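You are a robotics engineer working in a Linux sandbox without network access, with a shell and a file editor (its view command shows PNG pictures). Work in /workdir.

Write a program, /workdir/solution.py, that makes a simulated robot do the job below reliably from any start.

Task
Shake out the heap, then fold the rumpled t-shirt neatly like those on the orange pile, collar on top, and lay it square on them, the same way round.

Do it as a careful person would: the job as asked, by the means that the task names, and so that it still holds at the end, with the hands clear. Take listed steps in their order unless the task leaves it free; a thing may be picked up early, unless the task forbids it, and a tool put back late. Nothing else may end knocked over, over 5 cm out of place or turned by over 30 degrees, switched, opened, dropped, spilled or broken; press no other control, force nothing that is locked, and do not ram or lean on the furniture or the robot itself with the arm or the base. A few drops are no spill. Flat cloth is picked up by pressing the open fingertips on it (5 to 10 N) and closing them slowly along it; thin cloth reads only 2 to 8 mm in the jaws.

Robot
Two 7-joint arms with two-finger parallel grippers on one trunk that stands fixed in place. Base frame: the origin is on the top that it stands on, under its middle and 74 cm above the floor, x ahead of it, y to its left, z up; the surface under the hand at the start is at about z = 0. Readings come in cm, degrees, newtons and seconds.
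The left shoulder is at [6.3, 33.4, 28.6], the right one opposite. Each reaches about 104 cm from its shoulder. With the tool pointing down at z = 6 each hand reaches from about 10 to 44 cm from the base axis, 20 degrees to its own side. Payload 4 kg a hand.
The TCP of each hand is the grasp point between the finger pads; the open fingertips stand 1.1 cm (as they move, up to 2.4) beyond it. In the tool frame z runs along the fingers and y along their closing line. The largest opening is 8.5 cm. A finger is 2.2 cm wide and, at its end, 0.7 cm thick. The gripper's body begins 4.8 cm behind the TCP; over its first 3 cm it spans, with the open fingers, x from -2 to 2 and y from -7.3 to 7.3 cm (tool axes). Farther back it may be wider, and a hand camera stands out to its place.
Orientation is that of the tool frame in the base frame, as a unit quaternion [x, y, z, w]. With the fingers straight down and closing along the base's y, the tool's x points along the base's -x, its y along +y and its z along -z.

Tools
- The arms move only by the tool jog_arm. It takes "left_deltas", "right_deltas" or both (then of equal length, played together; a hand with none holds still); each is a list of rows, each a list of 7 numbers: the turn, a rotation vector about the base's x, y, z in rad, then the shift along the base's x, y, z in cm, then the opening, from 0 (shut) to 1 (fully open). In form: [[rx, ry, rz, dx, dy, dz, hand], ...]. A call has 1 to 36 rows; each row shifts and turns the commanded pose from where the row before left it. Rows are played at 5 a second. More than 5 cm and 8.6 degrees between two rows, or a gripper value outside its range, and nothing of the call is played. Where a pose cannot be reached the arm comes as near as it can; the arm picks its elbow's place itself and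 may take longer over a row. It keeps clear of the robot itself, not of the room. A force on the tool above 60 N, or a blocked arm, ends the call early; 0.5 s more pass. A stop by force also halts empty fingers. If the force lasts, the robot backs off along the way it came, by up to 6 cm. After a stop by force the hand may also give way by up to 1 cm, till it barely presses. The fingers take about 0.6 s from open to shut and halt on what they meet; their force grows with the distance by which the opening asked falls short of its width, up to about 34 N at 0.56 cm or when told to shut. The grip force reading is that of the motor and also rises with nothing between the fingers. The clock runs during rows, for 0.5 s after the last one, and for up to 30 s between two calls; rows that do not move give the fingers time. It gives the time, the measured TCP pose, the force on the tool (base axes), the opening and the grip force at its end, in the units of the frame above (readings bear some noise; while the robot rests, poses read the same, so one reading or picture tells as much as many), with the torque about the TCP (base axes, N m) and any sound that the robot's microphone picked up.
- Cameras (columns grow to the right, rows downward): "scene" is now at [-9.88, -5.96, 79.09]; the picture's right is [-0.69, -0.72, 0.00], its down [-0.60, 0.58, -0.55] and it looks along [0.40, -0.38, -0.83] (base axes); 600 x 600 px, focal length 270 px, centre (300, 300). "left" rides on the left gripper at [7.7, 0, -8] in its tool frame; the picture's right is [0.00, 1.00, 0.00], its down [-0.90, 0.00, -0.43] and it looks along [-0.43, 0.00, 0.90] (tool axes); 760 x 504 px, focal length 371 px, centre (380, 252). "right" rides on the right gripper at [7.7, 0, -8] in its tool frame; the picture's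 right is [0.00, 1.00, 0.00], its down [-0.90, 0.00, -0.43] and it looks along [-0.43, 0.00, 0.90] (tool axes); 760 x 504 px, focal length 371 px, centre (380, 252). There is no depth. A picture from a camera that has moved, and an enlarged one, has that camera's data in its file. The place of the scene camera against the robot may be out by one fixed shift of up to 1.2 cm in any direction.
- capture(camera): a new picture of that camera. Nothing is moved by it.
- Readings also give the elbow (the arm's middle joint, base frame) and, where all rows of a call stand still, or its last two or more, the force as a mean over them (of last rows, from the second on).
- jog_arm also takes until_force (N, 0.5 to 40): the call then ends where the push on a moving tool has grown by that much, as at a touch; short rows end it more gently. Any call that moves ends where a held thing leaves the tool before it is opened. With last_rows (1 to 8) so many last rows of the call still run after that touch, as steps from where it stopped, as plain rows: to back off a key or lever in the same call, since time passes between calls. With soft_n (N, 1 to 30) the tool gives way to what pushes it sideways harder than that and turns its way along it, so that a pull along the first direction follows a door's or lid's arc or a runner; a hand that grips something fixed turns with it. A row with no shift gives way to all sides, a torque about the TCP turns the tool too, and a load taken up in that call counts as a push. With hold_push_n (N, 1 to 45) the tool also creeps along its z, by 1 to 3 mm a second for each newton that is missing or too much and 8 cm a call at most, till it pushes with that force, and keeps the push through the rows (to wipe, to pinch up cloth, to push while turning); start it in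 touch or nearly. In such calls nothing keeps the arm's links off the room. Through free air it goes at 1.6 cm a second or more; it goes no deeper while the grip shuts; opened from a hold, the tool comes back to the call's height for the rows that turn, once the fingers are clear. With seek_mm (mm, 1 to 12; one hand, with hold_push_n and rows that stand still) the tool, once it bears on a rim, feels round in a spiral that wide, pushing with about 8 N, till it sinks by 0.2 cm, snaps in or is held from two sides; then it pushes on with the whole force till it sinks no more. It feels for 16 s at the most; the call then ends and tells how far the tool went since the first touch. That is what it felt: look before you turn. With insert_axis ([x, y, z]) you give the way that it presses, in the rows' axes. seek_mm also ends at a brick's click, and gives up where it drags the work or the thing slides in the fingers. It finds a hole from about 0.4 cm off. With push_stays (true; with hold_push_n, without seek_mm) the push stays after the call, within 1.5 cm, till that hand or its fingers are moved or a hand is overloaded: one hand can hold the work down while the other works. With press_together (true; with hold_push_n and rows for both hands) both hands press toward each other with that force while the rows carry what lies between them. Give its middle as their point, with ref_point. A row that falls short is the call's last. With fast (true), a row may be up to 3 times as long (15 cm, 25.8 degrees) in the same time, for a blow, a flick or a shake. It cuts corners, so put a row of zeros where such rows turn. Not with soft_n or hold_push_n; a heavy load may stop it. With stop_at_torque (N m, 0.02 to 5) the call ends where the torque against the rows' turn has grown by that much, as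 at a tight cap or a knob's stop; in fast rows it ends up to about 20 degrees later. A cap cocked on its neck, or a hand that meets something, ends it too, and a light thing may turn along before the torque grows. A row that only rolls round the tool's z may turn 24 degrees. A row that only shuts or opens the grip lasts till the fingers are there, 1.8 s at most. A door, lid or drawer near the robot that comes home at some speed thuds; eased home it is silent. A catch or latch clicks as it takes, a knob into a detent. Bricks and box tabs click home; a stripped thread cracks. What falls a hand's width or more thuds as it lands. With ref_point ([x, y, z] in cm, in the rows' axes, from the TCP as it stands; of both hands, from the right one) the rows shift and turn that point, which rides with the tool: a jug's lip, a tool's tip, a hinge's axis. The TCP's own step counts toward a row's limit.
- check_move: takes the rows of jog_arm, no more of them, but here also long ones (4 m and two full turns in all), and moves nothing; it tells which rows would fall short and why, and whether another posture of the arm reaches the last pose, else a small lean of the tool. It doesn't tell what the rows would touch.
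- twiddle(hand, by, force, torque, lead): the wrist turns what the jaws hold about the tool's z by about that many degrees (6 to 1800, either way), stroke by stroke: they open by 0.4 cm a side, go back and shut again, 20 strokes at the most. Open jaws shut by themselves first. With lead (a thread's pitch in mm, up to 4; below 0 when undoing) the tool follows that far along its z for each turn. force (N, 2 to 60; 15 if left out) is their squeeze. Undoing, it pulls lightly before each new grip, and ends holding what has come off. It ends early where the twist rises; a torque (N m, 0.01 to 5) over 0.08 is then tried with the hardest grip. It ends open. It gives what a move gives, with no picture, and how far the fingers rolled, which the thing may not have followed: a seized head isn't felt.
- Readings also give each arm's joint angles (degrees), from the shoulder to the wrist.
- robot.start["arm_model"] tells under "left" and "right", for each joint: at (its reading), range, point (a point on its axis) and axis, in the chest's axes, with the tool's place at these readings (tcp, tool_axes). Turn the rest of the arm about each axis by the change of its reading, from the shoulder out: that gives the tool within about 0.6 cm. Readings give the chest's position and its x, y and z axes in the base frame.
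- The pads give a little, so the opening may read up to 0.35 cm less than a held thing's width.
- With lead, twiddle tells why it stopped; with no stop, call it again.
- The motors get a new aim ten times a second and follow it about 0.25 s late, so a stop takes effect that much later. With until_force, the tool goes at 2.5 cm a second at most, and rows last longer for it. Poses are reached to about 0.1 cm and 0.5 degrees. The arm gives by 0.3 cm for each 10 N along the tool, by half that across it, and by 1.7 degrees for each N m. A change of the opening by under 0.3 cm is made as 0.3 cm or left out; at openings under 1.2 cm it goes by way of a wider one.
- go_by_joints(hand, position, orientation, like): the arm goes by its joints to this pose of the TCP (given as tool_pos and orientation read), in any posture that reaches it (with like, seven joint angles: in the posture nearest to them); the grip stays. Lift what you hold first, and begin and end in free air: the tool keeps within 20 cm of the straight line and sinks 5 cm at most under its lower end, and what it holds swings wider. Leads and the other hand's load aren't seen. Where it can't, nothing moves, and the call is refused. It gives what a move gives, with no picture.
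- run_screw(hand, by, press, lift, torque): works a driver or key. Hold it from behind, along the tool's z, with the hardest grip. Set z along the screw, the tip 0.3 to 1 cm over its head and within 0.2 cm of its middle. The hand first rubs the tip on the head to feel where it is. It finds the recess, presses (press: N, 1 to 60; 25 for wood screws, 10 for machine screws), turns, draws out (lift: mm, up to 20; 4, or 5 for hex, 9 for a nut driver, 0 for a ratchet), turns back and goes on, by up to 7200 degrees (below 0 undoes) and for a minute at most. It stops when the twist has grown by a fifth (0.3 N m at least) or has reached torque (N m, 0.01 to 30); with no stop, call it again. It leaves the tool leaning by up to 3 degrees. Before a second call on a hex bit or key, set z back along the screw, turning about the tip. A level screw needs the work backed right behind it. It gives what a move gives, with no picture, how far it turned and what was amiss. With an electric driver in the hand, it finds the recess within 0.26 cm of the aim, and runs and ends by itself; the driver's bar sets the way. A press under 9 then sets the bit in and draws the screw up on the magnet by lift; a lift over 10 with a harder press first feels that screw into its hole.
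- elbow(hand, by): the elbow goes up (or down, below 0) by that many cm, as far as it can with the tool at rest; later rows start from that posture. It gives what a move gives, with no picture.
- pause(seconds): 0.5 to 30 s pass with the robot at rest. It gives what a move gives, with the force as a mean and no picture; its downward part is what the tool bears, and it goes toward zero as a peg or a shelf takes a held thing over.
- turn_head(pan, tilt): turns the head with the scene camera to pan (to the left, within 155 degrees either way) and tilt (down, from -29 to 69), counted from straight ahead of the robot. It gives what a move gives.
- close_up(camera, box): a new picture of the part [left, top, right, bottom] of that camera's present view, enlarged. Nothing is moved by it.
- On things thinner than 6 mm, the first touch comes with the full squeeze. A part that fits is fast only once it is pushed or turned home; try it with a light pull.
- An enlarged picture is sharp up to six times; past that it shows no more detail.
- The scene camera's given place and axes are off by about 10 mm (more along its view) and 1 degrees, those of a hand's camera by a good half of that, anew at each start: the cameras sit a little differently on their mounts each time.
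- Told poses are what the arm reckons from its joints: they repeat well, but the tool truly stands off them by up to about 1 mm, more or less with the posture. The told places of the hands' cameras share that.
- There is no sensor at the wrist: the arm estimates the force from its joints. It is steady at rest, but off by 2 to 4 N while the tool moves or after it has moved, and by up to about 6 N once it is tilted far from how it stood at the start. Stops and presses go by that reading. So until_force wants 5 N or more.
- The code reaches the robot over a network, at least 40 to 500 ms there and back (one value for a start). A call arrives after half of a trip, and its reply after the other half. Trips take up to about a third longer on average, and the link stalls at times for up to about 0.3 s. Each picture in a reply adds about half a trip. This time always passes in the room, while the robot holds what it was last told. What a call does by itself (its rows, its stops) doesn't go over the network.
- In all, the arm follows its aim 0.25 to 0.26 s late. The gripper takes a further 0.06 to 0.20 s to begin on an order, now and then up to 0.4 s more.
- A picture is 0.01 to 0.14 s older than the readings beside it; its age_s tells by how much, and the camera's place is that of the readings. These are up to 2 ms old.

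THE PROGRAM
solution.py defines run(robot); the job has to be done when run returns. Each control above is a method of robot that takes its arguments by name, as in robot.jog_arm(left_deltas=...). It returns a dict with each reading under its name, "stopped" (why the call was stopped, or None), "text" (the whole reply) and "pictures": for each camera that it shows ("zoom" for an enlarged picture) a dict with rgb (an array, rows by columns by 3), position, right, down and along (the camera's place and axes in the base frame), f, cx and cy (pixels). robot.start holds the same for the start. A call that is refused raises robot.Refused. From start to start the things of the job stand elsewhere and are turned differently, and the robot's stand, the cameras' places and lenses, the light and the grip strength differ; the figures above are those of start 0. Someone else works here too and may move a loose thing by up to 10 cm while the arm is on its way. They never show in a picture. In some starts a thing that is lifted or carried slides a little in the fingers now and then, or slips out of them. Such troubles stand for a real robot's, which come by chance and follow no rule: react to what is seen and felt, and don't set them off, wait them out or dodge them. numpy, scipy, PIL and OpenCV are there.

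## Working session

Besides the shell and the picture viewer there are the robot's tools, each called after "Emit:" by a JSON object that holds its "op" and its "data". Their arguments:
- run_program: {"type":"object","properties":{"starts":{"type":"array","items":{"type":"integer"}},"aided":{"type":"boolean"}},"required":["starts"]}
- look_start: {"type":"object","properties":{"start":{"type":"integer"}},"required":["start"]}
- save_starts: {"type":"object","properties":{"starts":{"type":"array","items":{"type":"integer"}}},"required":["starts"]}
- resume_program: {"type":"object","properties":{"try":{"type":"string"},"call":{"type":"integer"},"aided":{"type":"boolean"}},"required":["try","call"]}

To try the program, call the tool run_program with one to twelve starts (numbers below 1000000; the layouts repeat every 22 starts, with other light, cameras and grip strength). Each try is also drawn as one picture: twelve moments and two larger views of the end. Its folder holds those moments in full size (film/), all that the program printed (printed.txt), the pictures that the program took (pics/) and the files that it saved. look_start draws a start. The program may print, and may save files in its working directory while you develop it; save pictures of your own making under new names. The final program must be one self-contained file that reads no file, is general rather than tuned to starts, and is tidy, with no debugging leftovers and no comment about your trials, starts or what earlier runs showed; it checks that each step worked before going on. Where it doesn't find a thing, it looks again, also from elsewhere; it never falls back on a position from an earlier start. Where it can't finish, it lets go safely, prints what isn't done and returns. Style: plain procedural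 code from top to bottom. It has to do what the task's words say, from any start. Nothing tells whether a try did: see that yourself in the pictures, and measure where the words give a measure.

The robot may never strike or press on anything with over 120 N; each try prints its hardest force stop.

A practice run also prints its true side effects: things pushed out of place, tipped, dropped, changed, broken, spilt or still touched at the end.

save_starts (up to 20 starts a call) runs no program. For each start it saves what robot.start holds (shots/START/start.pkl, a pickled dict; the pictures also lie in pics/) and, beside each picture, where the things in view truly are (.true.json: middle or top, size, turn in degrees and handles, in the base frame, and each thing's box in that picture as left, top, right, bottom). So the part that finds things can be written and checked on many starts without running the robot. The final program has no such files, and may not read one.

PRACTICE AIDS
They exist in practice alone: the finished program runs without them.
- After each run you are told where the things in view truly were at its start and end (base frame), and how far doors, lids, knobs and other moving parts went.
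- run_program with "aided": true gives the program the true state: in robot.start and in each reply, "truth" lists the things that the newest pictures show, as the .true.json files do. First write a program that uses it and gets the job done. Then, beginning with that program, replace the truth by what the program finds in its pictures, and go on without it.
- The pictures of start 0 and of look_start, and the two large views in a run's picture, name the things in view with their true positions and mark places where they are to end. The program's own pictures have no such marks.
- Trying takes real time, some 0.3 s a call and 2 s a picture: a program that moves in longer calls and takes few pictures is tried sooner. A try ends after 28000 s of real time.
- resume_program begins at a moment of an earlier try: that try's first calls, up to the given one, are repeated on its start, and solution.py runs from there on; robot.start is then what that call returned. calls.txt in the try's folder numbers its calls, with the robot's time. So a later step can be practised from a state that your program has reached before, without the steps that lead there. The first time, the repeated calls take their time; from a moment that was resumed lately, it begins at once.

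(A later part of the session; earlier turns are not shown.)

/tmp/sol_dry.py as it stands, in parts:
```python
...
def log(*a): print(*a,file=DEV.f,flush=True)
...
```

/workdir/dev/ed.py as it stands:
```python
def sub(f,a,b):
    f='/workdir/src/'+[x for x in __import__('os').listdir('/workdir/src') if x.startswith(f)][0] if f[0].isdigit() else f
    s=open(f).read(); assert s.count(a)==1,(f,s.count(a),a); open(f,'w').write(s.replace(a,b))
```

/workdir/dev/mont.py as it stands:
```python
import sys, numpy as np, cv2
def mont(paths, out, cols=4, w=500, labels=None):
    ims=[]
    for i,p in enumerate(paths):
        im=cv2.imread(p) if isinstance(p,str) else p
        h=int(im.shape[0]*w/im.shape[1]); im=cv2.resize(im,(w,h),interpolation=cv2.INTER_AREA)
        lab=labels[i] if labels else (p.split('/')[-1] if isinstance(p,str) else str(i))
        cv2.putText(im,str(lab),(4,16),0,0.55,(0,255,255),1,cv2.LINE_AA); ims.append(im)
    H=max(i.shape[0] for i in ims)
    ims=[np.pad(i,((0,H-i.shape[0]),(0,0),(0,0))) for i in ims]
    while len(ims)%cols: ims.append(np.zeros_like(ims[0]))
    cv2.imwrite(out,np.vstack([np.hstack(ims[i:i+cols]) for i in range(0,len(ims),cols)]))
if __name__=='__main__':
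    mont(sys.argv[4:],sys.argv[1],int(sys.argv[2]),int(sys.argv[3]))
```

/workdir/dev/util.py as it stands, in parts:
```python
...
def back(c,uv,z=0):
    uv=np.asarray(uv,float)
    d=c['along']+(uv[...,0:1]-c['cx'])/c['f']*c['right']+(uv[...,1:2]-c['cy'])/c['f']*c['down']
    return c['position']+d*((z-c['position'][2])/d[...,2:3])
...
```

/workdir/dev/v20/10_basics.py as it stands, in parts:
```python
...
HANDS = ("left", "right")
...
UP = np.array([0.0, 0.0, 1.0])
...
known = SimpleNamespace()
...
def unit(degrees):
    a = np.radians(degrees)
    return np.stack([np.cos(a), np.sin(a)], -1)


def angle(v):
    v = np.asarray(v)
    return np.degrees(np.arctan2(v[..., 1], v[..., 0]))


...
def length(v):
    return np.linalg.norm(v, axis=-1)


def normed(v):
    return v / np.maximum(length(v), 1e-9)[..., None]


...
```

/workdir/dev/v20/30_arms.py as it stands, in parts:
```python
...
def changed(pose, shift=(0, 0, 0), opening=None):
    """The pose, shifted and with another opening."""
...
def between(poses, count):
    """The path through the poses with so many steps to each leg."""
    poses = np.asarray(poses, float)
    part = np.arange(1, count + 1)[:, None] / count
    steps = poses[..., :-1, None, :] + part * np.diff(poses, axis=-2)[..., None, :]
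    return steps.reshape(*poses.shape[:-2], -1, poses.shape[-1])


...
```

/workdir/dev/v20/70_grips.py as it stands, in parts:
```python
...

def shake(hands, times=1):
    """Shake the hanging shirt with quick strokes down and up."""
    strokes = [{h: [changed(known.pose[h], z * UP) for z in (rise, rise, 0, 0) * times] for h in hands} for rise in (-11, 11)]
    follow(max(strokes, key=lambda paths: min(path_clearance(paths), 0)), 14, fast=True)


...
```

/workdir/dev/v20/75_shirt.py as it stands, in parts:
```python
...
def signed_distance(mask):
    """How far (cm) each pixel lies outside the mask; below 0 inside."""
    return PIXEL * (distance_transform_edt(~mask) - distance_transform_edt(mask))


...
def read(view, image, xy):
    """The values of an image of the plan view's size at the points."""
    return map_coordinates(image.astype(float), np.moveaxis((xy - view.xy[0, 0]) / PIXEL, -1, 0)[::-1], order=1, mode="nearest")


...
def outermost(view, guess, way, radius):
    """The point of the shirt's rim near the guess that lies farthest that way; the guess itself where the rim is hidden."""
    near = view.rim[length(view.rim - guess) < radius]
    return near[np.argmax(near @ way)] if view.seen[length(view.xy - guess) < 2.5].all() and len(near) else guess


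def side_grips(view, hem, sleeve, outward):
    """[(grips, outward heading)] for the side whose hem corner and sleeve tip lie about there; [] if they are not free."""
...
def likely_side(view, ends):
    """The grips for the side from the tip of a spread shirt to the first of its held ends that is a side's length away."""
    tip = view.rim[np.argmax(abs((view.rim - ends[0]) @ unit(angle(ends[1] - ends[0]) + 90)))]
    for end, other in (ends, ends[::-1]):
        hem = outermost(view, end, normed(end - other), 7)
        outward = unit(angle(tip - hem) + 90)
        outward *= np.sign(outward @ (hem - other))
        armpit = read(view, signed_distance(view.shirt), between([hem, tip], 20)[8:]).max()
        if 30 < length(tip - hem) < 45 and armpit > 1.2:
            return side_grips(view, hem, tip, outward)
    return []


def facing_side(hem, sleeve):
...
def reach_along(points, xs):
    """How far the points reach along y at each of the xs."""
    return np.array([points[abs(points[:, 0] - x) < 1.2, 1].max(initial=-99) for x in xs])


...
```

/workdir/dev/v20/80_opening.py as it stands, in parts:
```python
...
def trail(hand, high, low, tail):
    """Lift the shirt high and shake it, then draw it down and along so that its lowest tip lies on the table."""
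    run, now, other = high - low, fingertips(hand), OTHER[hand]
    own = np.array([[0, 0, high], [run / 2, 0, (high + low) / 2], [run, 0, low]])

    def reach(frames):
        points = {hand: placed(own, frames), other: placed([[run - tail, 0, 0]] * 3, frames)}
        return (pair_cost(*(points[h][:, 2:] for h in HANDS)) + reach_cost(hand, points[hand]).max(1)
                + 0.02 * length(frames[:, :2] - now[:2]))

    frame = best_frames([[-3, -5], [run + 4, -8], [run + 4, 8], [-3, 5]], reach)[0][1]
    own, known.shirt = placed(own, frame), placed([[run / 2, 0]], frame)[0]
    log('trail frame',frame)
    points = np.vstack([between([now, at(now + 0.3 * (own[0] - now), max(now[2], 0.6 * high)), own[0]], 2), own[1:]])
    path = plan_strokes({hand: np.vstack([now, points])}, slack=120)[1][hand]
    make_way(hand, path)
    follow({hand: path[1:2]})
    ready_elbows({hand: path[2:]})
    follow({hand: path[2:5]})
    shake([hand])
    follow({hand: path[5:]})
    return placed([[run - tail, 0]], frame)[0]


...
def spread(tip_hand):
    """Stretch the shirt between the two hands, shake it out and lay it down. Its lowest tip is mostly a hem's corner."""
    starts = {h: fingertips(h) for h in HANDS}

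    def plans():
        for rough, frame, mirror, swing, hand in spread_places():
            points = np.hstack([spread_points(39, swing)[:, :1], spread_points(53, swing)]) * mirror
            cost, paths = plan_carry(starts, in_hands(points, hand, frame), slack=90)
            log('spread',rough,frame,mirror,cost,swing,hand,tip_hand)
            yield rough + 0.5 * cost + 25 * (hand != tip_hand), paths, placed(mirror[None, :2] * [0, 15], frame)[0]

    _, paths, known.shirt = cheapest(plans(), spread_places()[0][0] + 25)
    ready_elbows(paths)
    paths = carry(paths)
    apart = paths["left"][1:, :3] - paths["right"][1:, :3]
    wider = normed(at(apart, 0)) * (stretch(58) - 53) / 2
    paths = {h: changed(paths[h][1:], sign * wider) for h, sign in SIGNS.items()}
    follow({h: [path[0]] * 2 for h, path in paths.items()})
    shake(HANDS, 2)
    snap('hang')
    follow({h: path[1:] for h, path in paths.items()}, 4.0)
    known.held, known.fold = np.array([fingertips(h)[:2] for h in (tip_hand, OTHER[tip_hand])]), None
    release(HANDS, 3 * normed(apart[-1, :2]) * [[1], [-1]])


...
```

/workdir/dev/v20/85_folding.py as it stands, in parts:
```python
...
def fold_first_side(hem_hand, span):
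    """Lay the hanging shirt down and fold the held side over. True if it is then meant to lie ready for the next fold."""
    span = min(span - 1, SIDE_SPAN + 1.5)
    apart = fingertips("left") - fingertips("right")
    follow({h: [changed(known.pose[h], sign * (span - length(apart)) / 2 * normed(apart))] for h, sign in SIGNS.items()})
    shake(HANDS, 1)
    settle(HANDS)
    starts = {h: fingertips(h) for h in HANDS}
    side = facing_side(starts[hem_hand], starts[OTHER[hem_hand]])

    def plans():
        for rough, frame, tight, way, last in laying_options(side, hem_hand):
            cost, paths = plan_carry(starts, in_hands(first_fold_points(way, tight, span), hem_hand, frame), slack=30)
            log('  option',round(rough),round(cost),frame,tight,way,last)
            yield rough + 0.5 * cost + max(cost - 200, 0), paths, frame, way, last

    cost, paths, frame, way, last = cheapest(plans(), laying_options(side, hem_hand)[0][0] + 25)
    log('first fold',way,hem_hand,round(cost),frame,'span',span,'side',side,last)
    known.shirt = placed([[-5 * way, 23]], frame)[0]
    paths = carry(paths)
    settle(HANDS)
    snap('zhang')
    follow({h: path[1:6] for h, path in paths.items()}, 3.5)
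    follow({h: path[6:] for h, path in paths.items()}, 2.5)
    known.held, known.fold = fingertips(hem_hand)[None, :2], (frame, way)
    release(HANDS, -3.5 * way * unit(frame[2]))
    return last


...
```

```bash
cd /workdir; cat dev/devtools.py; echo ------; cat dev/e9.py; echo ------; cat dev/mk.sh dev/ed.py dev/offline.py; echo -----; cat dev/t_keep.py; echo ----; cat dev/t_guess.py; echo; cat dev/dry.sh; cat dev/t_dry.py
```

```text
# practice-only wrapper: logs calls and the true state
import time as _time, pickle as _pickle, os as _os, traceback as _tb
np.set_printoptions(precision=1,suppress=True,linewidth=220)
DEV=SimpleNamespace(f=open('log.txt','a'),t0=_time.time(),n=0,shirt=None,truth=None,k=0)
def log(*a): print(*a,file=DEV.f,flush=True)
def _note(r):
    if r.get('truth'):
        DEV.truth=r['truth']
        for t in r['truth']:
            if 'club' in t['name']: DEV.shirt=t
def own(i): return np.array(DEV.shirt['own_corners'][i])
def save_state():
    d={k:v for k,v in vars(known).items() if k not in('robot',)}
    _pickle.dump(d,open(f'state_{DEV.n}.pkl','wb')); log('## state saved at call',DEV.n)
def load_state(robot,path):
    vars(known).update(_pickle.load(open(path,'rb'))); known.robot=robot; DEV.n=int(path.split('_')[-1][:-4])
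def keep(name,img):
    DEV.k+=1; cv2.imwrite(f'dbg_{DEV.n:03d}_{name}.png',np.ascontiguousarray(img[...,::-1]) if img.ndim==3 else img)
class Logged:
    def __init__(s,r): s.r=r; s.start=r.start; s.Refused=r.Refused; _note(r.start)
    def __getattr__(s,name):
        def f(**k):
            if _time.time()-DEV.t0>WALL: raise OutOfTime()
            t=_time.time(); r=getattr(s.r,name)(**k); _note(r); DEV.n+=1
            if 'left_tool_pos' in r:
                with open('calls.pkl','ab') as fh: _pickle.dump((name,k,{a:b for a,b in r.items() if a not in('pictures','truth')}),fh)
            if 'left_tool_pos' in r:
                extra=[l[:230] for l in r['text'].split('\n') if not l.startswith(('left_','right_','chest','head','time','left joints','right joints','stop'))]
                rows=len(k.get('left_deltas',k.get('right_deltas',[])))
                o=' '.join(f"{h[0].upper()}{np.array(r[h+'_tool_pos'])} y{known.pose[h][3]:.0f} l{known.pose[h][4]:.0f},{known.pose[h][5]:.0f} w{r[h+'_width']} F{np.array(r[h+'_force'])}" for h in HANDS if h+'_deltas' in k or not rows)
                log(f"[{DEV.n} {name}{rows} t={r['time']} wall={_time.time()-t:.0f}/{_time.time()-DEV.t0:.0f}]",o,r['stopped'] or '',extra or '')
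                for h in HANDS:
                    e=length(arm_shape(h,known.pose[h])[0][0][-4]-r[h+'_elbow'])
                    if e>10 and h+'_deltas' in k: log('      ELBOW',h,'off by',round(e),r[h+'_joint angles'])
                if DEV.shirt and DEV.shirt!=getattr(DEV,'last',None): DEV.last=t=DEV.shirt; log('      own',t['own_corners'],'neck',t['neck'],'open',t['lies_open'],'top',t['top_z'])
            else: log(f'[{DEV.n} {name} {k if name!="check_move" else r["text"]}]')
            return r
        return f
def dbg(view,name,blob=None,pts=(),lines=()):
    im=view.rgb.copy(); im[~view.seen]//=2; labels=[]
    px=lambda p: tuple(np.round((np.asarray(p)[:2]-view.xy[0,0])/PIXEL).astype(int).tolist())
    if blob is not None: cv2.drawContours(im,cv2.findContours(blob.astype(np.uint8),cv2.RETR_EXTERNAL,cv2.CHAIN_APPROX_NONE)[0],-1,(255,255,0),1)
    for l in lines: cv2.polylines(im,[np.array([px(p) for p in l])],True,(0,255,0),1)
    for p in pts: cv2.circle(im,px(p),2,(0,255,0),-1)
    if DEV.shirt:
        for i,c in enumerate(DEV.shirt['own_corners']+[DEV.shirt['neck']]): cv2.circle(im,px(c),2,(0,0,255),-1); labels.append(('0123N'[i],px(c)))
    im=np.ascontiguousarray(np.rot90(im[::-1],1)); n=len(im)
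    for t,(u,v) in labels: cv2.putText(im,t,(n-1-v,n-1-u),0,0.4,(0,255,255),1)
    keep(name,im)
    _pickle.dump((dict(view.pic),view.xy[len(view.xy)//2,len(view.xy)//2],len(view.xy)*PIXEL,view.z,DEV.shirt,{k:getattr(known,k,None) for k in('room','pile','pile_size','pile_top','pose','shoulder')}),open(f'view_{DEV.n:03d}_{name}.pkl','wb'))
def snap(name,r=38):
    m=np.mean([fingertips(h) for h in HANDS if not known.pose[h][6]],0); m[2]=max(m[2]-18,m[2]/2)
    keep(name,take_picture('scene',m+r*np.array([known.scene['right'],-known.scene['right']]))['rgb'])
def start_no(): return int(_os.getcwd().split('start')[-1].split('_')[0])
def guarded(f):
    def g(robot):
        try: f(robot)
        except Exception: log(_tb.format_exc()); print(_tb.format_exc()[-300:])
    return g
------
import sys as _sys
class OutOfTime(BaseException): pass
WALL,GATE=7200,5900
def dev_gate():
    if _time.time()-DEV.t0>GATE: raise OutOfTime()
def pat(spot):
    point = placed([spot], known.pile)[0]
    hand = min(HANDS, key=lambda h: reach_cost(h, at([point], 8))[0])
    path = plan_strokes({hand: at([point] * 2, [known.pile_top, known.pile_top + 12])}, known.pile[2] + 90, 0)[1][hand]
    pose = changed(path[0], -1.3 * UP, FULL_OPENING)
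    approach({hand: changed(path, 4 * UP)}, {hand: changed(pose, 3 * UP)})
    play({hand: [changed(pose, 5.5 * UP)]})
    play({hand: [changed(pose, 0.3 * UP)]}, 1.0, until_force=7)
    log('! pat',spot,hand,'tcp z',known.reading[hand+'_tool_pos'][2],known.reading[hand+'_force'])
    play({hand: [changed(pose, 10 * UP)]})
    take_picture('scene'); scene_picture(at(known.pile[:2] + 22 * unit(np.arange(0, 360, 30)), 4)); log('! after pat top',DEV.shirt['top_z'],DEV.shirt['corners'])
def dev_again():
    try:
        log('! before pat top',DEV.shirt['top_z'],DEV.shirt['corners'])
        for spot in ([8,0],[-8,0]): pat(spot)
        check_stack(known.pile_face)
    except Failed as e: log('! pat failed',e)
    return _time.time()-DEV.t0<WALL-3000
_run=run
def run(robot):
    global stackers
    if start_no() in (14,3,12):
        @remembered
        def stackers(): return min(HANDS, key=lambda h: length(known.pile[:2] - known.shoulder[h][:2])),
    try: _run(Logged(robot))
    except OutOfTime: log('! out of wall time')
    except Exception: log(_tb.format_exc()); print(_tb.format_exc()[-300:])
------
#!/bin/bash
# practice build: sources + logging + an experiment
cd /workdir; cat src/*.py dev/devtools.py $1 > solution.py; python3 -m py_compile solution.py && echo built; date
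def sub(f,a,b):
    f='/workdir/src/'+[x for x in __import__('os').listdir('/workdir/src') if x.startswith(f)][0] if f[0].isdigit() else f
    s=open(f).read(); assert s.count(a)==1,(f,s.count(a),a); open(f,'w').write(s.replace(a,b))
import sys,glob,time,pickle; sys.path.insert(0,'/workdir/dev')
from layouts import ROOM,PILE
exec(''.join(open(f).read() for f in sorted(glob.glob('/workdir/src/*.py'))))
np.set_printoptions(precision=1,suppress=True,linewidth=200)
log=dbg=keep=snap=lambda *a,**k:None
STACK=1
def fake(i):
    s=pickle.load(open(f'/workdir/shots/{i}/start.pkl','rb')); begin(SimpleNamespace(start=s)); known.room=np.array(ROOM[i%22],float); known.scene={k:np.array(v) for k,v in s["pictures"]["scene"].items()}; return s
-----
exec(open('/workdir/dev/offline.py').read())
import re,os
ims=[]
for d in sys.argv[2:]:
    I=int(d); d=f'/workdir/runs/020_start{I}'; fake(I)
    R={}; f=open(d+'/calls.pkl','rb')
    while True:
        try: n,k,r=pickle.load(f); R[r['time']]=r
        except EOFError: break
    tip=None; n=0; state=None
    for l in open(d+'/log.txt'):
        m=re.match(r'\[(\d+) (\S+) (?:t=([\d.]+))?',l)
        if m: n=int(m[1])
        if l.startswith('spread'): tip=l.split()[-1]; state='sp'
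        if m and state=='sp' and m[2].startswith('close_up'): state='hang'
        elif m and state=='hang' and m[3]: end=R[float(m[3])]; state='laid'
        if l.startswith('sheet') and state=='laid':
            state=None
            pic,mid,size,z,shirt,k=pickle.load(open(f'{d}/view_{n:03d}_sheet.pkl','rb')); vars(known).update(k); known.scene['position']=pic['position']
            known.reading=end; known.pose={h:measured_pose(h,0) for h in HANDS}
            A,B=fingertips(tip)[:2],fingertips(OTHER[tip])[:2]
            v0=shirt_view(plan_view(pic,mid,size,z)); s0=fitted_sides(v0); m0=fit_sheet(v0)[0]
            _ps=present_shape; present_shape=lambda h:_ps(tip)
            p2=with_robot(dict(pic,rgb=pic['rgb']*0),'scene'); present_shape=_ps
            v1=shirt_view(plan_view(dict(pic,robot=pic['robot']|p2['robot']),mid,size,z)); s1=fitted_sides(v1); m1=fit_sheet(v1)[0]
            oc=np.array(shirt['own_corners'])[:,:2]
            who=lambda p:f'{length(oc-p).argmin()}:{length(oc-p).min():.0f}'
            ds=lambda ss:[(int(length(g-A).argmin()),round(length(g-A).min()),who(g[0]),who(g[1])) for g,_ in ss]
            print(I,n,tip[0],'tip',who(A),'first',who(B),'hidden',round(100*(1-area(v1.shirt)/area(v0.shirt))),f'fit {m0:.2f} {m1:.2f}',ds(s0),'|',ds(s1),'| guess',ds(likely_side(v0,np.array([A,B]))),flush=True)
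            im=v1.rgb.copy(); im[~v1.seen]//=3; px=lambda p:tuple(int(x) for x in (p-v1.xy[0,0])/PIXEL)
            cv2.circle(im,px(A),5,(0,255,0),-1); cv2.circle(im,px(B),4,(255,255,0),1)
            for j,c in enumerate(oc): cv2.putText(im,str(j),px(c),0,0.6,(0,255,255),2)
            cv2.putText(im,f'{I}/{n} {m0:.2f} {m1:.2f}',(2,20),0,0.7,(255,255,0),2); ims.append(cv2.resize(im,(220,220)))
pickle.dump(ims,open(sys.argv[1],'wb'))
----
# t_guess.py RUNS: fitted and guessed sides on the saved sheets
exec(open('/workdir/dev/t_sheet.py').read().split("if __name__")[0])
import re
ims=[];labs=[]
_fit=fit_sheet
def fit_sheet(v):
    global F; F=_fit(v); return F
for run in sys.argv[1:]:
  for d in sorted(glob.glob(f'/workdir/runs/{run}_start*')):
    n=0; tip=None; ends=None; last=None; fresh=False
    for l in open(d+'/log.txt'):
        m=re.match(r'\[(\d+) ',l); n=int(m[1]) if m else n
        hs=re.findall(r'([LR])\[([^\]]*)\] y\S+ l\S+ w([\d.]+)',l)
        if hs: last=hs
        if l.startswith('PINCH') and len(last)==1: tip=last[0][0]
        if l.startswith('spread'): fresh=True
        if fresh and len(hs)==2 and all(float(h[2])<1.5 for h in hs):
            P={h[0]:np.array(h[1].split(),float)[:2] for h in hs}; ends=np.array([P[tip],P['R' if tip=='L' else 'L']])
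        if l.startswith('sheet') and fresh:
            fresh=False; v,shirt=load(f'{d}/view_{n:03d}_sheet.pkl'); v=shirt_view(v); name=d.split('start')[-1]+f' {n}'
            a=fitted_sides(v); b=likely_side(v,ends); C=np.array(shirt['own_corners'])[:,:2]
            def rate(S): return [(lambda D:''.join(map(str,D.argmin(1)))+str(D.min(1).round().astype(int)))(length(g[:,None]-C)) for g,o in S]
            print(name,round(F[0],2),round(area(v.shirt)),rate(a),rate(b))
            ims.append(show(v,shirt,[([g,g+7*unit(o)],c) for S,c in((a,(0,255,0)),(b,(255,255,255))) for gs,o in S for g in gs],[(ends[0],(255,0,255))])); labs.append(f'{name} {F[0]:.2f}')
mont(ims,'/workdir/view/m.png',8,245,labs)

#!/bin/bash
# dry.sh "A LIST" "B LIST": two dry runs side by side
cd /workdir; export OMP_NUM_THREADS=1; cp solution.py /tmp/sol_dry.py
(timeout ${TO:-570} python3 dev/t_dry.py $1 > /tmp/a.txt 2>&1) & timeout ${TO:-570} python3 dev/t_dry.py $2 > /tmp/b.txt 2>&1; wait
cat /tmp/a.txt /tmp/b.txt | grep -v -e ^cpu -e EXC.Sys | sed "s/The shirt lies.*//; s/'//g; s/Trying again.*//; s/Starting over.*//; s/  */ /g" | tr '\n' ' ' | sed 's/\([0-9]*\.[0-3]: \)/\n\1/g' | cut -c1-420
import os,sys; sys.path.insert(0,'/workdir/dev')
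exec(open('/workdir/solution.py').read().replace("open('log.txt','a')","open('/dev/null','a')")); exec(open('/workdir/dev/fakebot.py').read())
from layouts import *
import json,time
V=os.environ.get('V')
def short(a):
    k=a[0]
    return f'spread {a[4]:.0f}' if k=='spread' else f'take {a[2]:.0f}' if k=='take side' else f'Z{a[1]}{a[2][0]} {a[3]} {a[4].round()} {a[-1]}' if k=='first fold' else f'B {a[2]}' if k=='second fold' else ' '.join(map(str,a))
def low():
    if b.low[0]<-1.5: print('LOW',b.low[0],b.low[1],b.low[2][:3],end=' | ')
    if b.short: print('SHORT',b.short,end=' | ')
    b.low=(9,None); b.short=0
snap=dbg=save_state=lambda *a,**k:None
def take_tip(hand,expected):
    travel({hand:viewing_poses(hand,at(expected,0),38,{})[0]}); way=angle(expected-fingertips(OTHER[hand])[:2])
    pinch(plan_strokes({hand: at([expected] * 3, [0, 15, 30])}, way, 30)[1],way)
def watch(middle,size,z): stand_back(at(middle,z),0.4*size); return SimpleNamespace(pic=None)
take_picture=scene_picture=measure_pile=lambda *a:None
plan_view=lambda *a:SimpleNamespace(pic=None,seen=np.ones(1))
W=SimpleNamespace()
_tfc=take_far_corner
def take_far_corner(view,hand):
    if W.n>5: raise SystemError('no side')
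    return _tfc(view,hand)
def shirt_view(v):
    low(); W.n+=1
    if W.n>14: raise SystemError('loop')
    xy=square(known.shirt,90); poly=placed(W.poly,W.frame)
    m=cv2.fillPoly(np.zeros(xy.shape[:2],np.uint8),[np.round((poly-xy[0,0])/PIXEL).astype(np.int32)],1)>0
    return SimpleNamespace(xy=xy,shirt=m,seen=m|True,pic=known.scene,z=0,rim=xy[m&(signed_distance(~m)<1.5*PIXEL)])
def log(*a):
    k=a[0]
    if k=='FAILED':
        W.n+=1; W.fails+=1
        if W.fails>int(os.environ.get('F',2)): print(*a); raise SystemError('failed')
    if k=='trail frame': W.frame=a[1]; W.poly=np.array([[-1,0],[4,-6],[38,-7],[42,0],[38,7],[4,6]]); W.sheet=False
    if k=='spread':
        W.opts[tuple(placed(a[3][None,:2]*[0,15],a[2])[0].round(3))]=a
    if k=='first fold': W.frame=a[4]+W.rng.normal(0,1,3)*[1,1,2]; W.poly=ONCE_FOLDED*[a[1],1]; W.held=a[8]; W.sheet=False
    if k in('places','places spread','places stacking','  option'):
        if V: print(*a)
    elif k=='! limit': print('LIM',a[1][0],a[2],end=' | ')
    elif k=='! fold':
        print('B' if len(W.poly)>4 else 'S',a[1],end=' | ')
    elif k in('! move','! straighten') or not str(k).startswith(('[','  ','stretch','trail','!','PINCH','FRAME','shirt area','spread','pile')): print(short(a),end=' | ')
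_fo=fold_over
def fold_over(*a):
    _fo(*a); W.poly=STRIP if len(W.poly)>4 else STRIP*[1,.51]
_spread=spread
def spread(tip):
    W.opts={}; _spread(tip); a=W.opts[tuple(known.shirt.round(3))]
    print(f'spread {a[1]:.0f}+{a[4]:.0f} sw{a[5]} {a[6][0]}{a[7][0]}',end=' | ')
    W.sheet=True; W.frame,W.side=a[2],a[3][1]; W.hem=SIGNS[tip]*(1 if MODE<2 else -1); W.poly=SHEET*[W.hem,W.side]
def fitted_sides(view):
    return [(placed(SHEET_GRIPS*[W.hem,W.side],W.frame),W.frame[2]+angle(np.array([31*W.hem,18*W.side])))] if W.sheet else []
def find_face(pic,z,w,near): return 1,near
def stretch(most): return min(most,38) if most<50 else 53
def printed(v,b): return b&False
def face(*a): pass
def dev_again():
    DEV.shirt=dict(top_z=0,corners=0)
    if os.environ.get("PAT"): pat([8,0]); pat([-8,0]); low()
    return False
known.pile_face=None
def look_down(target,size,z,hands=HANDS,distance=42,f=look_down): f(target,size,z,hands,distance); return SimpleNamespace(pic=None)
def facing_side(h,s): return -W.held
def check_stack(f): low(); print('DONE',end=' ')
def survey():
    known.room=np.array(ROOM[i%22],float); known.pile=np.array(PILE[i],float); known.pile_size=np.array([23,21.]); known.pile_top=4.1
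    known.scene={k:np.array(v) for k,v in b.start['pictures']['scene'].items()}
    if i==4: known.pile=np.array([0.1,54.8,-22])
    if abs(wrap(known.pile[2]-known.room[0]))>90: known.pile[2]+=180
    return []
def find_pile_and_heap(p):
    travel({h:viewing_poses(h,at([35,15*SIGNS[h]],0),42,{})[0] for h in HANDS[:1]})
    W.frame=np.r_[[np.array(t['centre'][:2]) for t in json.load(open(f'/workdir/shots/{i}/pics/000_scene.true.json'))['things'] if 'club' in t['name']][0],0]
    W.poly=10*unit(np.arange(0,360,30)); known.shirt=W.frame[:2]
def disk(name):
    f0=globals()[name].__wrapped__
    def f(*a):
        p=f'/tmp/cache/{i}_{name}_{"_".join(map(str,a))}.pkl'
        if not os.path.exists(p): pickle.dump(f0(*a),open(p,'wb'))
        return pickle.load(open(p,'rb'))
    f.cache_clear=lambda:None; globals()[name]=f
os.makedirs('/tmp/cache',exist_ok=True)
_travel=travel
def travel(*o):
    try: _travel(*o)
    except Failed:
        pickle.dump(({k:v for k,v in vars(known).items() if k!='robot'},o),open(f'/tmp/stuck{i}.pkl','wb')); raise
_sr=safe_rows
def safe_rows(rows):
    try: return _sr(rows)
    except Failed:
        for h in rows:
            r,j=foreseen_room(h,joints_now(h),rows); balls=arm_shape(h,rows[h],j[:,0])[0]
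            if os.environ.get('T'): print('\nSAFE',h,r[0],room_clearance(balls),'\n',j[:4,0],'\n',rows[h][:4],(np.minimum(*wall_distances(balls))-RADII)[1])
        raise
for n in('first_fold_places','spread_places'): disk(n)
_pc=plan_carry
def plan_carry(starts,ends,outward=None,slack=15,turn=None):
    c,p=_pc(starts,ends,outward,slack,turn)
    if c>float(os.environ.get('C',1e9)):
        print('\n  carry',round(c),[f.name for f in _tb.extract_stack()][-5:-1])
        for h in p:
            r=clearance(h,p[h],other_shape(h,p)); r0=clearance(h,p[h])
            for q,a,a0 in zip(p[h],r,r0): print('     ',h,q.round()[:6],round(a,1),round(a0,1))
    return c,p
for a in sys.argv[1:]:
    i,MODE=map(int,a.split('.')); W.n=W.fails=0; W.rng=np.random.default_rng(i*4+MODE); W.sheet=False; W.held=1 if MODE%2==0 else -1
    for f in list(globals().values()):
        if hasattr(f,'cache_clear'): f.cache_clear()
    b=Bot(i); t=time.time(); print(a,end=': ')
    try: _run(b)
    except Exception: print('    EXC',_tb.format_exc().strip().split('\n')[-1],[(f.name,f.lineno) for f in _tb.extract_tb(sys.exc_info()[2])][-3:])
    print('cpu',round(time.time()-t,1),'sim',b.r['time'],'resets',b.resets,flush=True)
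```

```bash
cd /workdir; for r in 017 018 019 020; do for d in runs/${r}_start*; do grep -h -e '^! strip' -e '^! packet' -e '^! done' $d/log.txt | sed "s|^|${d#runs/} |" | cut -c1-130; done; done 2>/dev/null | head -90; cat dev/t_sheet.py | head -30
```

```text
017_start16 ! strip [19.  21.6] wide 22.1 len 48.8 shoulders [46.8 48. ]
017_start16 ! packet [22.7 21.6] 96 87 [ 2.2 -1.3] 0.0
017_start16 ! done 97 [-1.  0.] 0.0 beyond 1.3
017_start2 ! strip [18.1 20.3] wide 20.4 len 47.7 shoulders [43.7 47.5]
017_start2 ! packet [23.5 21. ] 93 94 [-0.  -0.8] 0.0
017_start2 ! done 97 [-0.7  0. ] -1.0 beyond 1.8
017_start5 ! strip [20.  20.7] wide 21.2 len 47.6 shoulders [46.3 46.7]
017_start5 ! packet [22.9 21.6] 93 83 [ 1.3 -0.5] 1.0
017_start5 ! done 86 [-0.2 -0.3] 1.0 beyond 3.0
017_start9 ! strip [18.  21.5] wide 21.4 len 47.6 shoulders [45.7 46.8]
017_start9 ! packet [24.2 20.9] 93 90 [ 0.2 -1. ] 0.0
017_start9 ! done 98 [-1.  -0.2] -3.0 beyond 1.3
020_start0 ! strip [15.4 22.3] wide 21.3 len 47.9 shoulders [46.7 45.2]
020_start0 ! packet [23.6 20.8] 89 87 [0.7 0.5] 1.0
020_start0 ! done 93 [-0.5 -0.5] -3.0 beyond 1.1
020_start0 ! done 96 [0.  0.2] -1.0 beyond 1.2
020_start1 ! strip [18.6 21.6] wide 21.1 len 45.8 shoulders [44.9 45.7]
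020_start1 ! packet [24.7 22.1] 90 74 [ 2.3 -1.2] 1.0
020_start1 ! done 91 [-1.5 -0. ] -8.0 beyond 2.0
020_start10 ! strip [20.1 20.5] wide 21.3 len 45.5 shoulders [43.6 44.7]
020_start10 ! strip [19.9 21. ] wide 21.7 len 45.3 shoulders [42.9 44.8]
020_start10 ! strip [19.8 21.3] wide 22.2 len 44.6 shoulders [42.3 44.6]
020_start10 ! strip [18.6 21.4] wide 21.6 len 48.6 shoulders [46.6 47.8]
020_start10 ! packet [24.5 21. ] 92 92 [ 0.5 -1. ] -1.0
020_start10 ! done 96 [-0.5 -0. ] 2.0 beyond 1.7
020_start10 ! done 97 [-0.2 -1. ] 1.0 beyond 1.9
020_start11 ! strip [19.7 19.7] wide 20.8 len 48.1 shoulders [48.1 45.8]
020_start11 ! packet [23.2 21.3] 93 88 [0.1 1.2] -3.0
020_start11 ! done 72 [-0.6 -1. ] -5.0 beyond 1.9
020_start17 ! strip [20.3 20.5] wide 21.5 len 46.4 shoulders [45.4 45.1]
020_start17 ! strip [20.3 20.5] wide 21.4 len 45.9 shoulders [44.2 45.3]
020_start17 ! packet [23.1 21.2] 93 89 [0.5 0.3] 1.0
020_start17 ! done 90 [-0.2 -0.8] 0.0 beyond 1.9
020_start17 ! done 96 [0.7 0. ] 2.0 beyond 1.8
020_start19 ! strip [15.9 22.3] wide 22.7 len 47.3 shoulders [46.1 43.9]
020_start19 ! packet [24.  23.5] 92 96 [0.3 1. ] -2.0
020_start19 ! done 98 [-0.5 -0.3] 1.0 beyond 1.6
020_start19 ! done 97 [-0.7  0.8] -1.0 beyond 1.7
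020_start21 ! strip [19.3 21.8] wide 22.2 len 47.4 shoulders [46.6 44.9]
020_start21 ! strip [19.3 21.7] wide 21.9 len 46.7 shoulders [46.7 44.4]
020_start21 ! packet [23.  22.5] 90 80 [1.5 0.8] 1.0
020_start21 ! done 86 [ 0.7 -0.8] -2.0 beyond 1.6
020_start21 ! done 96 [2.2 0.9] 4.0 beyond 1.7
020_start3 ! strip [17.  21.9] wide 21.6 len 49.0 shoulders [47.7 46.4]
020_start3 ! packet [23.5 22.1] 92 81 [2.  0.6] -3.0
020_start3 ! done 67 [-0.4 -1. ] -7.0 beyond 1.1
020_start4 ! strip [20.2 17.7] wide 20.8 len 46.2 shoulders [44.3 46.2]
020_start4 ! packet [26.1 20.9] 88 93 [-1.2 -0.1] 5.0
020_start4 ! done 74 [-0.4 -1. ] -6.0 beyond 2.5
exec(open('/workdir/dev/offline.py').read())
from mont import mont
def load(f):
    pic,mid,size,z,shirt,k=pickle.load(open(f,'rb')); vars(known).update(k); known.scene=pic; known.chest=np.array([0,0,28.6]); return plan_view(pic,mid,size,z),shirt
def show(v,shirt,lines=(),pts=()):
    im=cv2.resize(v.rgb,None,fx=2,fy=2); px=lambda p:np.round((np.asarray(p)[...,:2]-v.xy[0,0])/PIXEL*2).astype(np.int32)
    im[cv2.resize((~v.seen).astype(np.uint8),None,fx=2,fy=2)>0]//=2
    for l,c in lines: cv2.polylines(im,[px(l)],True,c,2)
    for p,c in pts: cv2.circle(im,tuple(px(p).tolist()),6,c,-1)
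    lab=[('0123N'[i],px(c)) for i,c in enumerate(shirt['own_corners']+[shirt['neck']])] if shirt else []
    for t,p in lab: cv2.circle(im,tuple(p.tolist()),4,(0,0,255),-1)
    im=np.ascontiguousarray(np.rot90(im[::-1],1)); n=len(im)
    for t,(u,w) in lab: cv2.putText(im,t,(int(n-1-w),int(n-1-u)),0,0.8,(0,255,255),2)
    return im[...,::-1].copy()
if __name__=='__main__':
    ims=[];labs=[]
    _fit=fit_sheet
    def fit_sheet(v):
        global F; F=_fit(v); return F
    for f in sys.argv[2:]:
        v,shirt=load(f); v=shirt_view(v); name=f.split('start')[-1].replace('/view_',' ')[:-4]
        if not v.shirt.any(): continue
        s=measure_strip(v)
        if s:
            print(name,vars(s),is_neat(s)); ims.append(show(v,shirt,[(placed([[0,0],[0,46]],e),(0,255,0)) for e in s.edges.values()]+[(placed([[-10,46.8],[10,46.8]],s.frame),(255,255,0)),(placed([[-10,s.hem],[10,s.hem]],s.frame),(255,255,0))])); labs.append(name); continue
        sides=list(free_sides(v)); e,frame,fold=F
        edge=between(np.vstack([OUTLINE,OUTLINE[:1]]),10)
        lines=[(placed(folded_over(edge,fold),frame),(0,255,0))]+[([g,g+7*unit(o)],(255,255,255)) for gs,o in sides for g in gs]
        ims.append(show(v,shirt,lines,[(g,c) for gs,o in sides for g,c in zip(gs,((255,0,0),(255,255,0)))])); labs.append(f'{name} {e:.2f}')
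    mont(ims,sys.argv[1],6,330,labs)
```

```bash
cd /workdir; cat > /tmp/ed1.py <<'EOF'
exec(open('/workdir/dev/ed.py').read())
# A shake
sub('70','''def shake(hands, times=1):
    """Shake the hanging shirt with quick strokes down and up."""
    strokes = [{h: [changed(known.pose[h], z * UP) for z in (rise, rise, 0, 0) * times] for h in hands} for rise in (-11, 11)]
''','''def shake(hands, times):
    """Shake the hanging shirt with quick strokes: up and back where there is room for that, else down and back."""
    strokes = [{h: [changed(known.pose[h], z * UP) for z in (rise, rise, 0, 0) * times] for h in hands}
               for rise in (13, 10, -11)]
''')
sub('80','shake([hand])','shake([hand], 3)')
sub('85','shake(HANDS, 1)','shake(HANDS, 2)')
# B likely side
sub('75','''    for end, other in (ends, ends[::-1]):
        hem = outermost(view, end, normed(end - other), 7)
        outward = unit(angle(tip - hem) + 90)
        outward *= np.sign(outward @ (hem - other))
        armpit = read(view, signed_distance(view.shirt), between([hem, tip], 20)[8:]).max()
        if 30 < length(tip - hem) < 45 and armpit > 1.2:
            return side_grips(view, hem, tip, outward)
''','''    for end, other in (ends, ends[::-1]):
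        corner = outermost(view, end, normed(end - other), 7)
        span, outward = length(tip - corner), unit(angle(tip - corner) + 90)
        outward *= np.sign(outward @ (corner - other))
        points = (view.xy[view.shirt] - corner) @ np.array([normed(tip - corner), outward]).T
        notch = -reach_along(points, span * np.linspace(0.15, 0.85, 15))  # the armpit, which is nearer to the sleeve
        if 30 < span < 45 and notch.max() > 1.2:
            log('notch',notch.argmax(),notch.round(1))
            return side_grips(view, *((corner, tip) if notch.argmax() > 5 else (tip, corner)), outward)
''')
EOF
python3 /tmp/ed1.py; sed -i 's/^def fit_sheet(v):/log=lambda *a:(print("   ",*a) if a[0]=="notch" else None)\ndef fit_sheet(v):/' dev/t_guess.py; export OMP_NUM_THREADS=1; (timeout 280 python3 dev/t_guess.py 020 > /tmp/g1.txt 2>&1 &  timeout 280 python3 dev/t_guess.py 017 019 > /tmp/g2.txt 2>&1; wait); cat /tmp/g1.txt /tmp/g2.txt | awk '/notch/{n=$0;next}{if(n!="")print $0, n; n=""}' | sed 's/  */ /g' | cut -c1-170
```

```text
0 52 0.82 1082 [] ['12[3 2]'] notch 10 [-0.1 0.6 0.8 1.2 1.5 1.6 1.9 2.2 2.4 2.7 3.1 2.2 1.9 1.4 1. ]
0 245 2.15 1194 [] ['12[13 3]'] notch 2 [ 0.5 2.8 2.8 1.9 0.8 -0.2 -0.8 -0.8 -0.7 -0.7 -0.7 -3.2 -8.4 -9.5 -9.9]
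1 134 1.75 933 [] ['21[3 2]'] notch 3 [ 0.9 0.9 1.4 1.4 1.3 1. 0.4 0.1 -0.5 -0.9 -0.9 -1.3 -1.3 -0.8 1. ]
10 55 0.87 1093 ['12[4 3]'] ['12[4 3]'] notch 9 [ 0.8 1.7 2.7 3.9 4.4 4.9 5.1 5.5 5.7 6. 2.9 2.1 1.6 0.7 -0. ]
10 160 0.55 1118 ['03[2 2]'] ['03[1 1]'] notch 11 [0.8 1.2 1.7 2.2 2.7 3.3 4. 4.7 5.1 5.4 5.8 6.2 2.5 2. 1.3]
10 192 0.74 1306 ['12[3 4]', '03[4 2]'] ['12[15 4]'] notch 2 [ 1.6 2.8 4.2 3. 1.9 0.5 -1.1 -2.2 -3.5 -4.4 -5.5 -6.3 -7.2 -8.8 -8.8]
11 125 0.93 1150 ['12[6 3]'] ['12[5 3]'] notch 10 [-0. 0.1 0.7 1.4 1.9 2.4 2.9 3.4 4. 4.5 5.1 1.7 1.2 0.5 0.1]
12 76 3.25 763 [] ['31[3 4]'] notch 11 [-2.5 -2.7 -2.8 -2.9 -2.9 -2.8 -2.6 -2.3 -2.3 0.1 2.1 2.2 1.6 1. 0.4]
12 162 1.02 1081 ['12[4 3]'] ['12[4 3]'] notch 9 [ 1.5 2.3 2.8 3. 3.1 3.3 3.4 3.7 3.8 4.1 0.9 -0.4 -1.3 -2.1 -2.9]
14 126 3.3 745 [] ['03[4 2]'] notch 3 [0.7 1. 1.8 5. 4.6 4.1 3.6 3.1 2.8 2.2 1.7 1.3 1. 0.7 0.3]
14 260 0.74 1238 ['03[4 3]'] ['03[4 3]'] notch 10 [0.8 1.7 2.1 2.6 3.2 3.7 4.1 4.5 5. 5.6 6.1 2.7 2.3 1.6 1. ]
17 59 1.04 984 [] ['10[3 1]'] notch 10 [0.2 0.5 0.9 1. 1.2 1.5 1.8 1.9 2.1 2.2 2.5 2.2 1.5 0.8 0.3]
17 110 0.92 1217 ['12[4 3]'] ['12[4 3]'] notch 10 [ 0.1 0.7 1.2 1.7 2.2 2.7 3.2 3.5 4. 4.6 4.6 1.3 0.8 0.3 -0.2]
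17 163 0.84 1232 ['12[3 3]'] ['12[3 3]'] notch 10 [-0.3 0.4 1. 1.5 1.8 2.3 2.7 3.4 3.7 4.2 4.8 1.6 0.7 0.1 -0.3]
19 52 0.85 1118 ['12[3 2]'] ['12[3 2]'] notch 10 [1.1 1.7 2.4 2.8 2.9 3.5 3.7 4.1 4.2 4.6 5.2 2. 1.4 1. 0.4]
19 103 1.04 1233 ['12[5 4]'] ['12[17 4]'] notch 2 [ 1.9 2.9 4.2 2.6 1.1 -0.3 -1.6 -3.2 -4.5 -5.8 -6.9 -8. -9.6 -9.8 -8.4]
21 82 0.79 1146 ['03[3 3]'] ['03[3 3]'] notch 10 [0.3 0.8 1.5 2.4 3.1 3.5 4. 4.5 5. 5.3 5.9 2.8 1.9 1.2 0.7]
3 53 1.11 1464 ['03[3 1]', '12[3 2]'] ['12[3 1]'] notch 2 [ 0.6 2.6 5.7 4.8 4.2 3.4 3. 2.4 1.6 0.8 -0.1 -0.9 -1.7 -2.6 -3.2]
3 146 0.95 1250 ['03[5 3]'] ['03[3 5]'] notch 7 [ 2.5 2.3 2.2 2.1 2.1 2.3 2.5 2.5 2.5 1. -1.2 -2.6 -4.1 -5.5 -5.5]
3 195 1.36 1340 [] ['03[3 2]'] notch 3 [1.7 2.6 3.1 6.5 5.9 5.4 4.9 4.2 3.7 3.1 2.6 1.9 1.4 0.7 0.4]
3 253 1.07 1188 ['12[1 4]'] ['12[16 4]'] notch 4 [ 0.6 1.3 2.1 2.8 3.3 2.3 0.9 -0. -1.4 -2.8 -4. -5.2 -6.1 -6.8 -6.9]
4 51 2.25 921 [] ['12[3 2]'] notch 14 [ 0.9 0.8 0.5 0.1 -0.2 -0.4 -0.6 -0.9 -1.3 -1.3 -1.4 -1.5 -1.6 -1.6 1.2]
4 105 0.7 1391 ['12[6 2]'] ['12[6 2]'] notch 10 [ 0.4 0.3 0.5 0.8 1.5 2.2 2.8 3.4 4. 4.4 4.8 2. 1. 0.4 -0.3]
8 101 2.04 893 [] ['21[17 13]'] notch 9 [ 0.4 -0.5 -0.8 -1.4 -2. -2.5 -2.5 -1.2 1.7 2. 1.8 1.5 1.3 1. 0.7]
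8 155 1.26 1316 [] ['13[13 3]'] notch 11 [-3.2 -3.6 -3.9 -4.3 -4.6 -4.9 -4.9 -3. -0.7 0.6 1.2 1.7 -1.4 -2.2 -2.3]
8 211 2.5 911 [] ['12[2 3]'] notch 14 [-3. -3.4 -3.9 -4.3 -4.7 -4.9 -5.2 -5.4 -5.9 -6.5 -6.5 -5.8 -3.5 -0.1 1.4]
8 288 1.74 1260 [] ['03[3 3]'] notch 3 [ 1. 2.1 3.5 5.8 5.3 4.7 4.3 3.8 3.3 2.7 2.1 1.4 0.8 0.4 -0.1]
1 62 3.82 1355 [] ['12[13 2]'] notch 11 [-23.6 -23.6 -23.4 -22.1 -19.5 -1.8 -0.7 0.2 0.7 1.4 2.3 2.8 0.8 0.7 0.3]
13 47 2.66 988 [] ['12[3 2]'] notch 9 [ 0.6 0.6 0.8 0.9 1.2 1.7 2.1 2.6 3.2 3.6 1.4 0.4 0. -0.3 -0.5]
13 96 0.76 1266 ['12[3 2]'] ['12[3 2]'] notch 9 [ 1.9 1.6 1.6 1.8 2.3 2.8 3.2 3.4 3.9 4.2 1.9 0.5 -0. -0.9 -1.5]
16 101 0.65 1217 ['03[3 3]'] ['03[3 3]'] notch 10 [2. 2.5 3.1 3.5 3.8 4.3 4.6 4.9 5.2 5.6 6. 2.1 1.8 0.9 0.3]
16 128 0.63 1292 ['12[4 3]', '03[2 3]'] ['13[17 4]'] notch 3 [ 1.7 2.7 3.9 4.4 2.8 1.3 -0.1 -1.4 -2.8 -4.4 -5.9 -7.5 -8.6 -9.4 -9.2]
17 53 1.35 992 [] ['12[4 3]'] notch 12 [-0.2 -0. -0.2 -0.4 -0.6 -0.8 -0.8 -1. -1. -1.2 -1.2 -1.1 1.7 1.5 0.8]
19 52 0.87 1104 ['12[3 3]'] ['12[3 3]'] notch 9 [ 0.9 1.9 2.8 3.5 4.5 5.2 5.6 5.8 6. 6.2 2.6 2. 1.2 0.4 -0.2]
2 81 0.69 1116 ['03[4 3]'] ['03[4 3]'] notch 9 [ 0.3 1. 1.6 2.5 3.4 4. 4.4 4.8 5.1 5.5 2. 1.4 0.7 0.2 -0.4]
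3 55 0.82 1129 ['12[4 3]'] ['12[4 3]'] notch 9 [0.5 1.4 2. 2.5 3.1 4. 4.5 5.1 5.5 5.8 2.7 2. 1.6 0.9 0.2]
5 66 0.74 1045 ['12[4 3]'] ['12[4 3]'] notch 11 [0. 0.2 0.3 0.3 0.5 0.6 0.8 1. 1.2 1.7 2.1 2.2 1.6 1.3 0.7]
5 117 1.46 1221 [] ['12[1 3]'] notch 10 [-0.6 -0.5 0.1 0.4 1.1 1.5 1.8 2.2 2.6 3.2 3.7 0.5 0.1 -0.4 -0.9]
6 52 0.84 1106 ['12[4 3]'] ['12[4 3]'] notch 9 [ 2.1 2.5 2.8 3. 3.4 3.6 3.8 4.3 4.7 5.1 1.5 0.9 0.3 -0.5 -1.1]
6 103 0.97 1197 ['12[3 3]'] ['12[7 3]'] notch 8 [ 0.5 1.4 1.4 2.3 3.5 3.8 3.9 4.1 4.4 1.4 0.6 0.2 -0.2 -1. -1.5]
7 75 1.07 989 ['10[4 2]'] ['10[4 2]'] notch 10 [ 0.1 0.2 0.4 0.8 1. 1.3 1.8 2.2 2.6 2.7 2.8 2. 1.3 0.7 -0.1]
8 109 0.84 1336 ['03[3 3]'] ['03[3 3]'] notch 10 [-0.1 0.5 1.1 1.8 2.3 2.9 3.6 4.1 4.5 5.1 5.6 2.3 1.4 0.9 0.4]
9 61 0.75 1131 ['12[4 3]'] ['12[4 3]'] notch 9 [ 0.6 1.5 2.1 3. 3.1 3.8 3.9 4.2 4.6 5.3 2. 1.3 0.7 0.2 -0.7]
```

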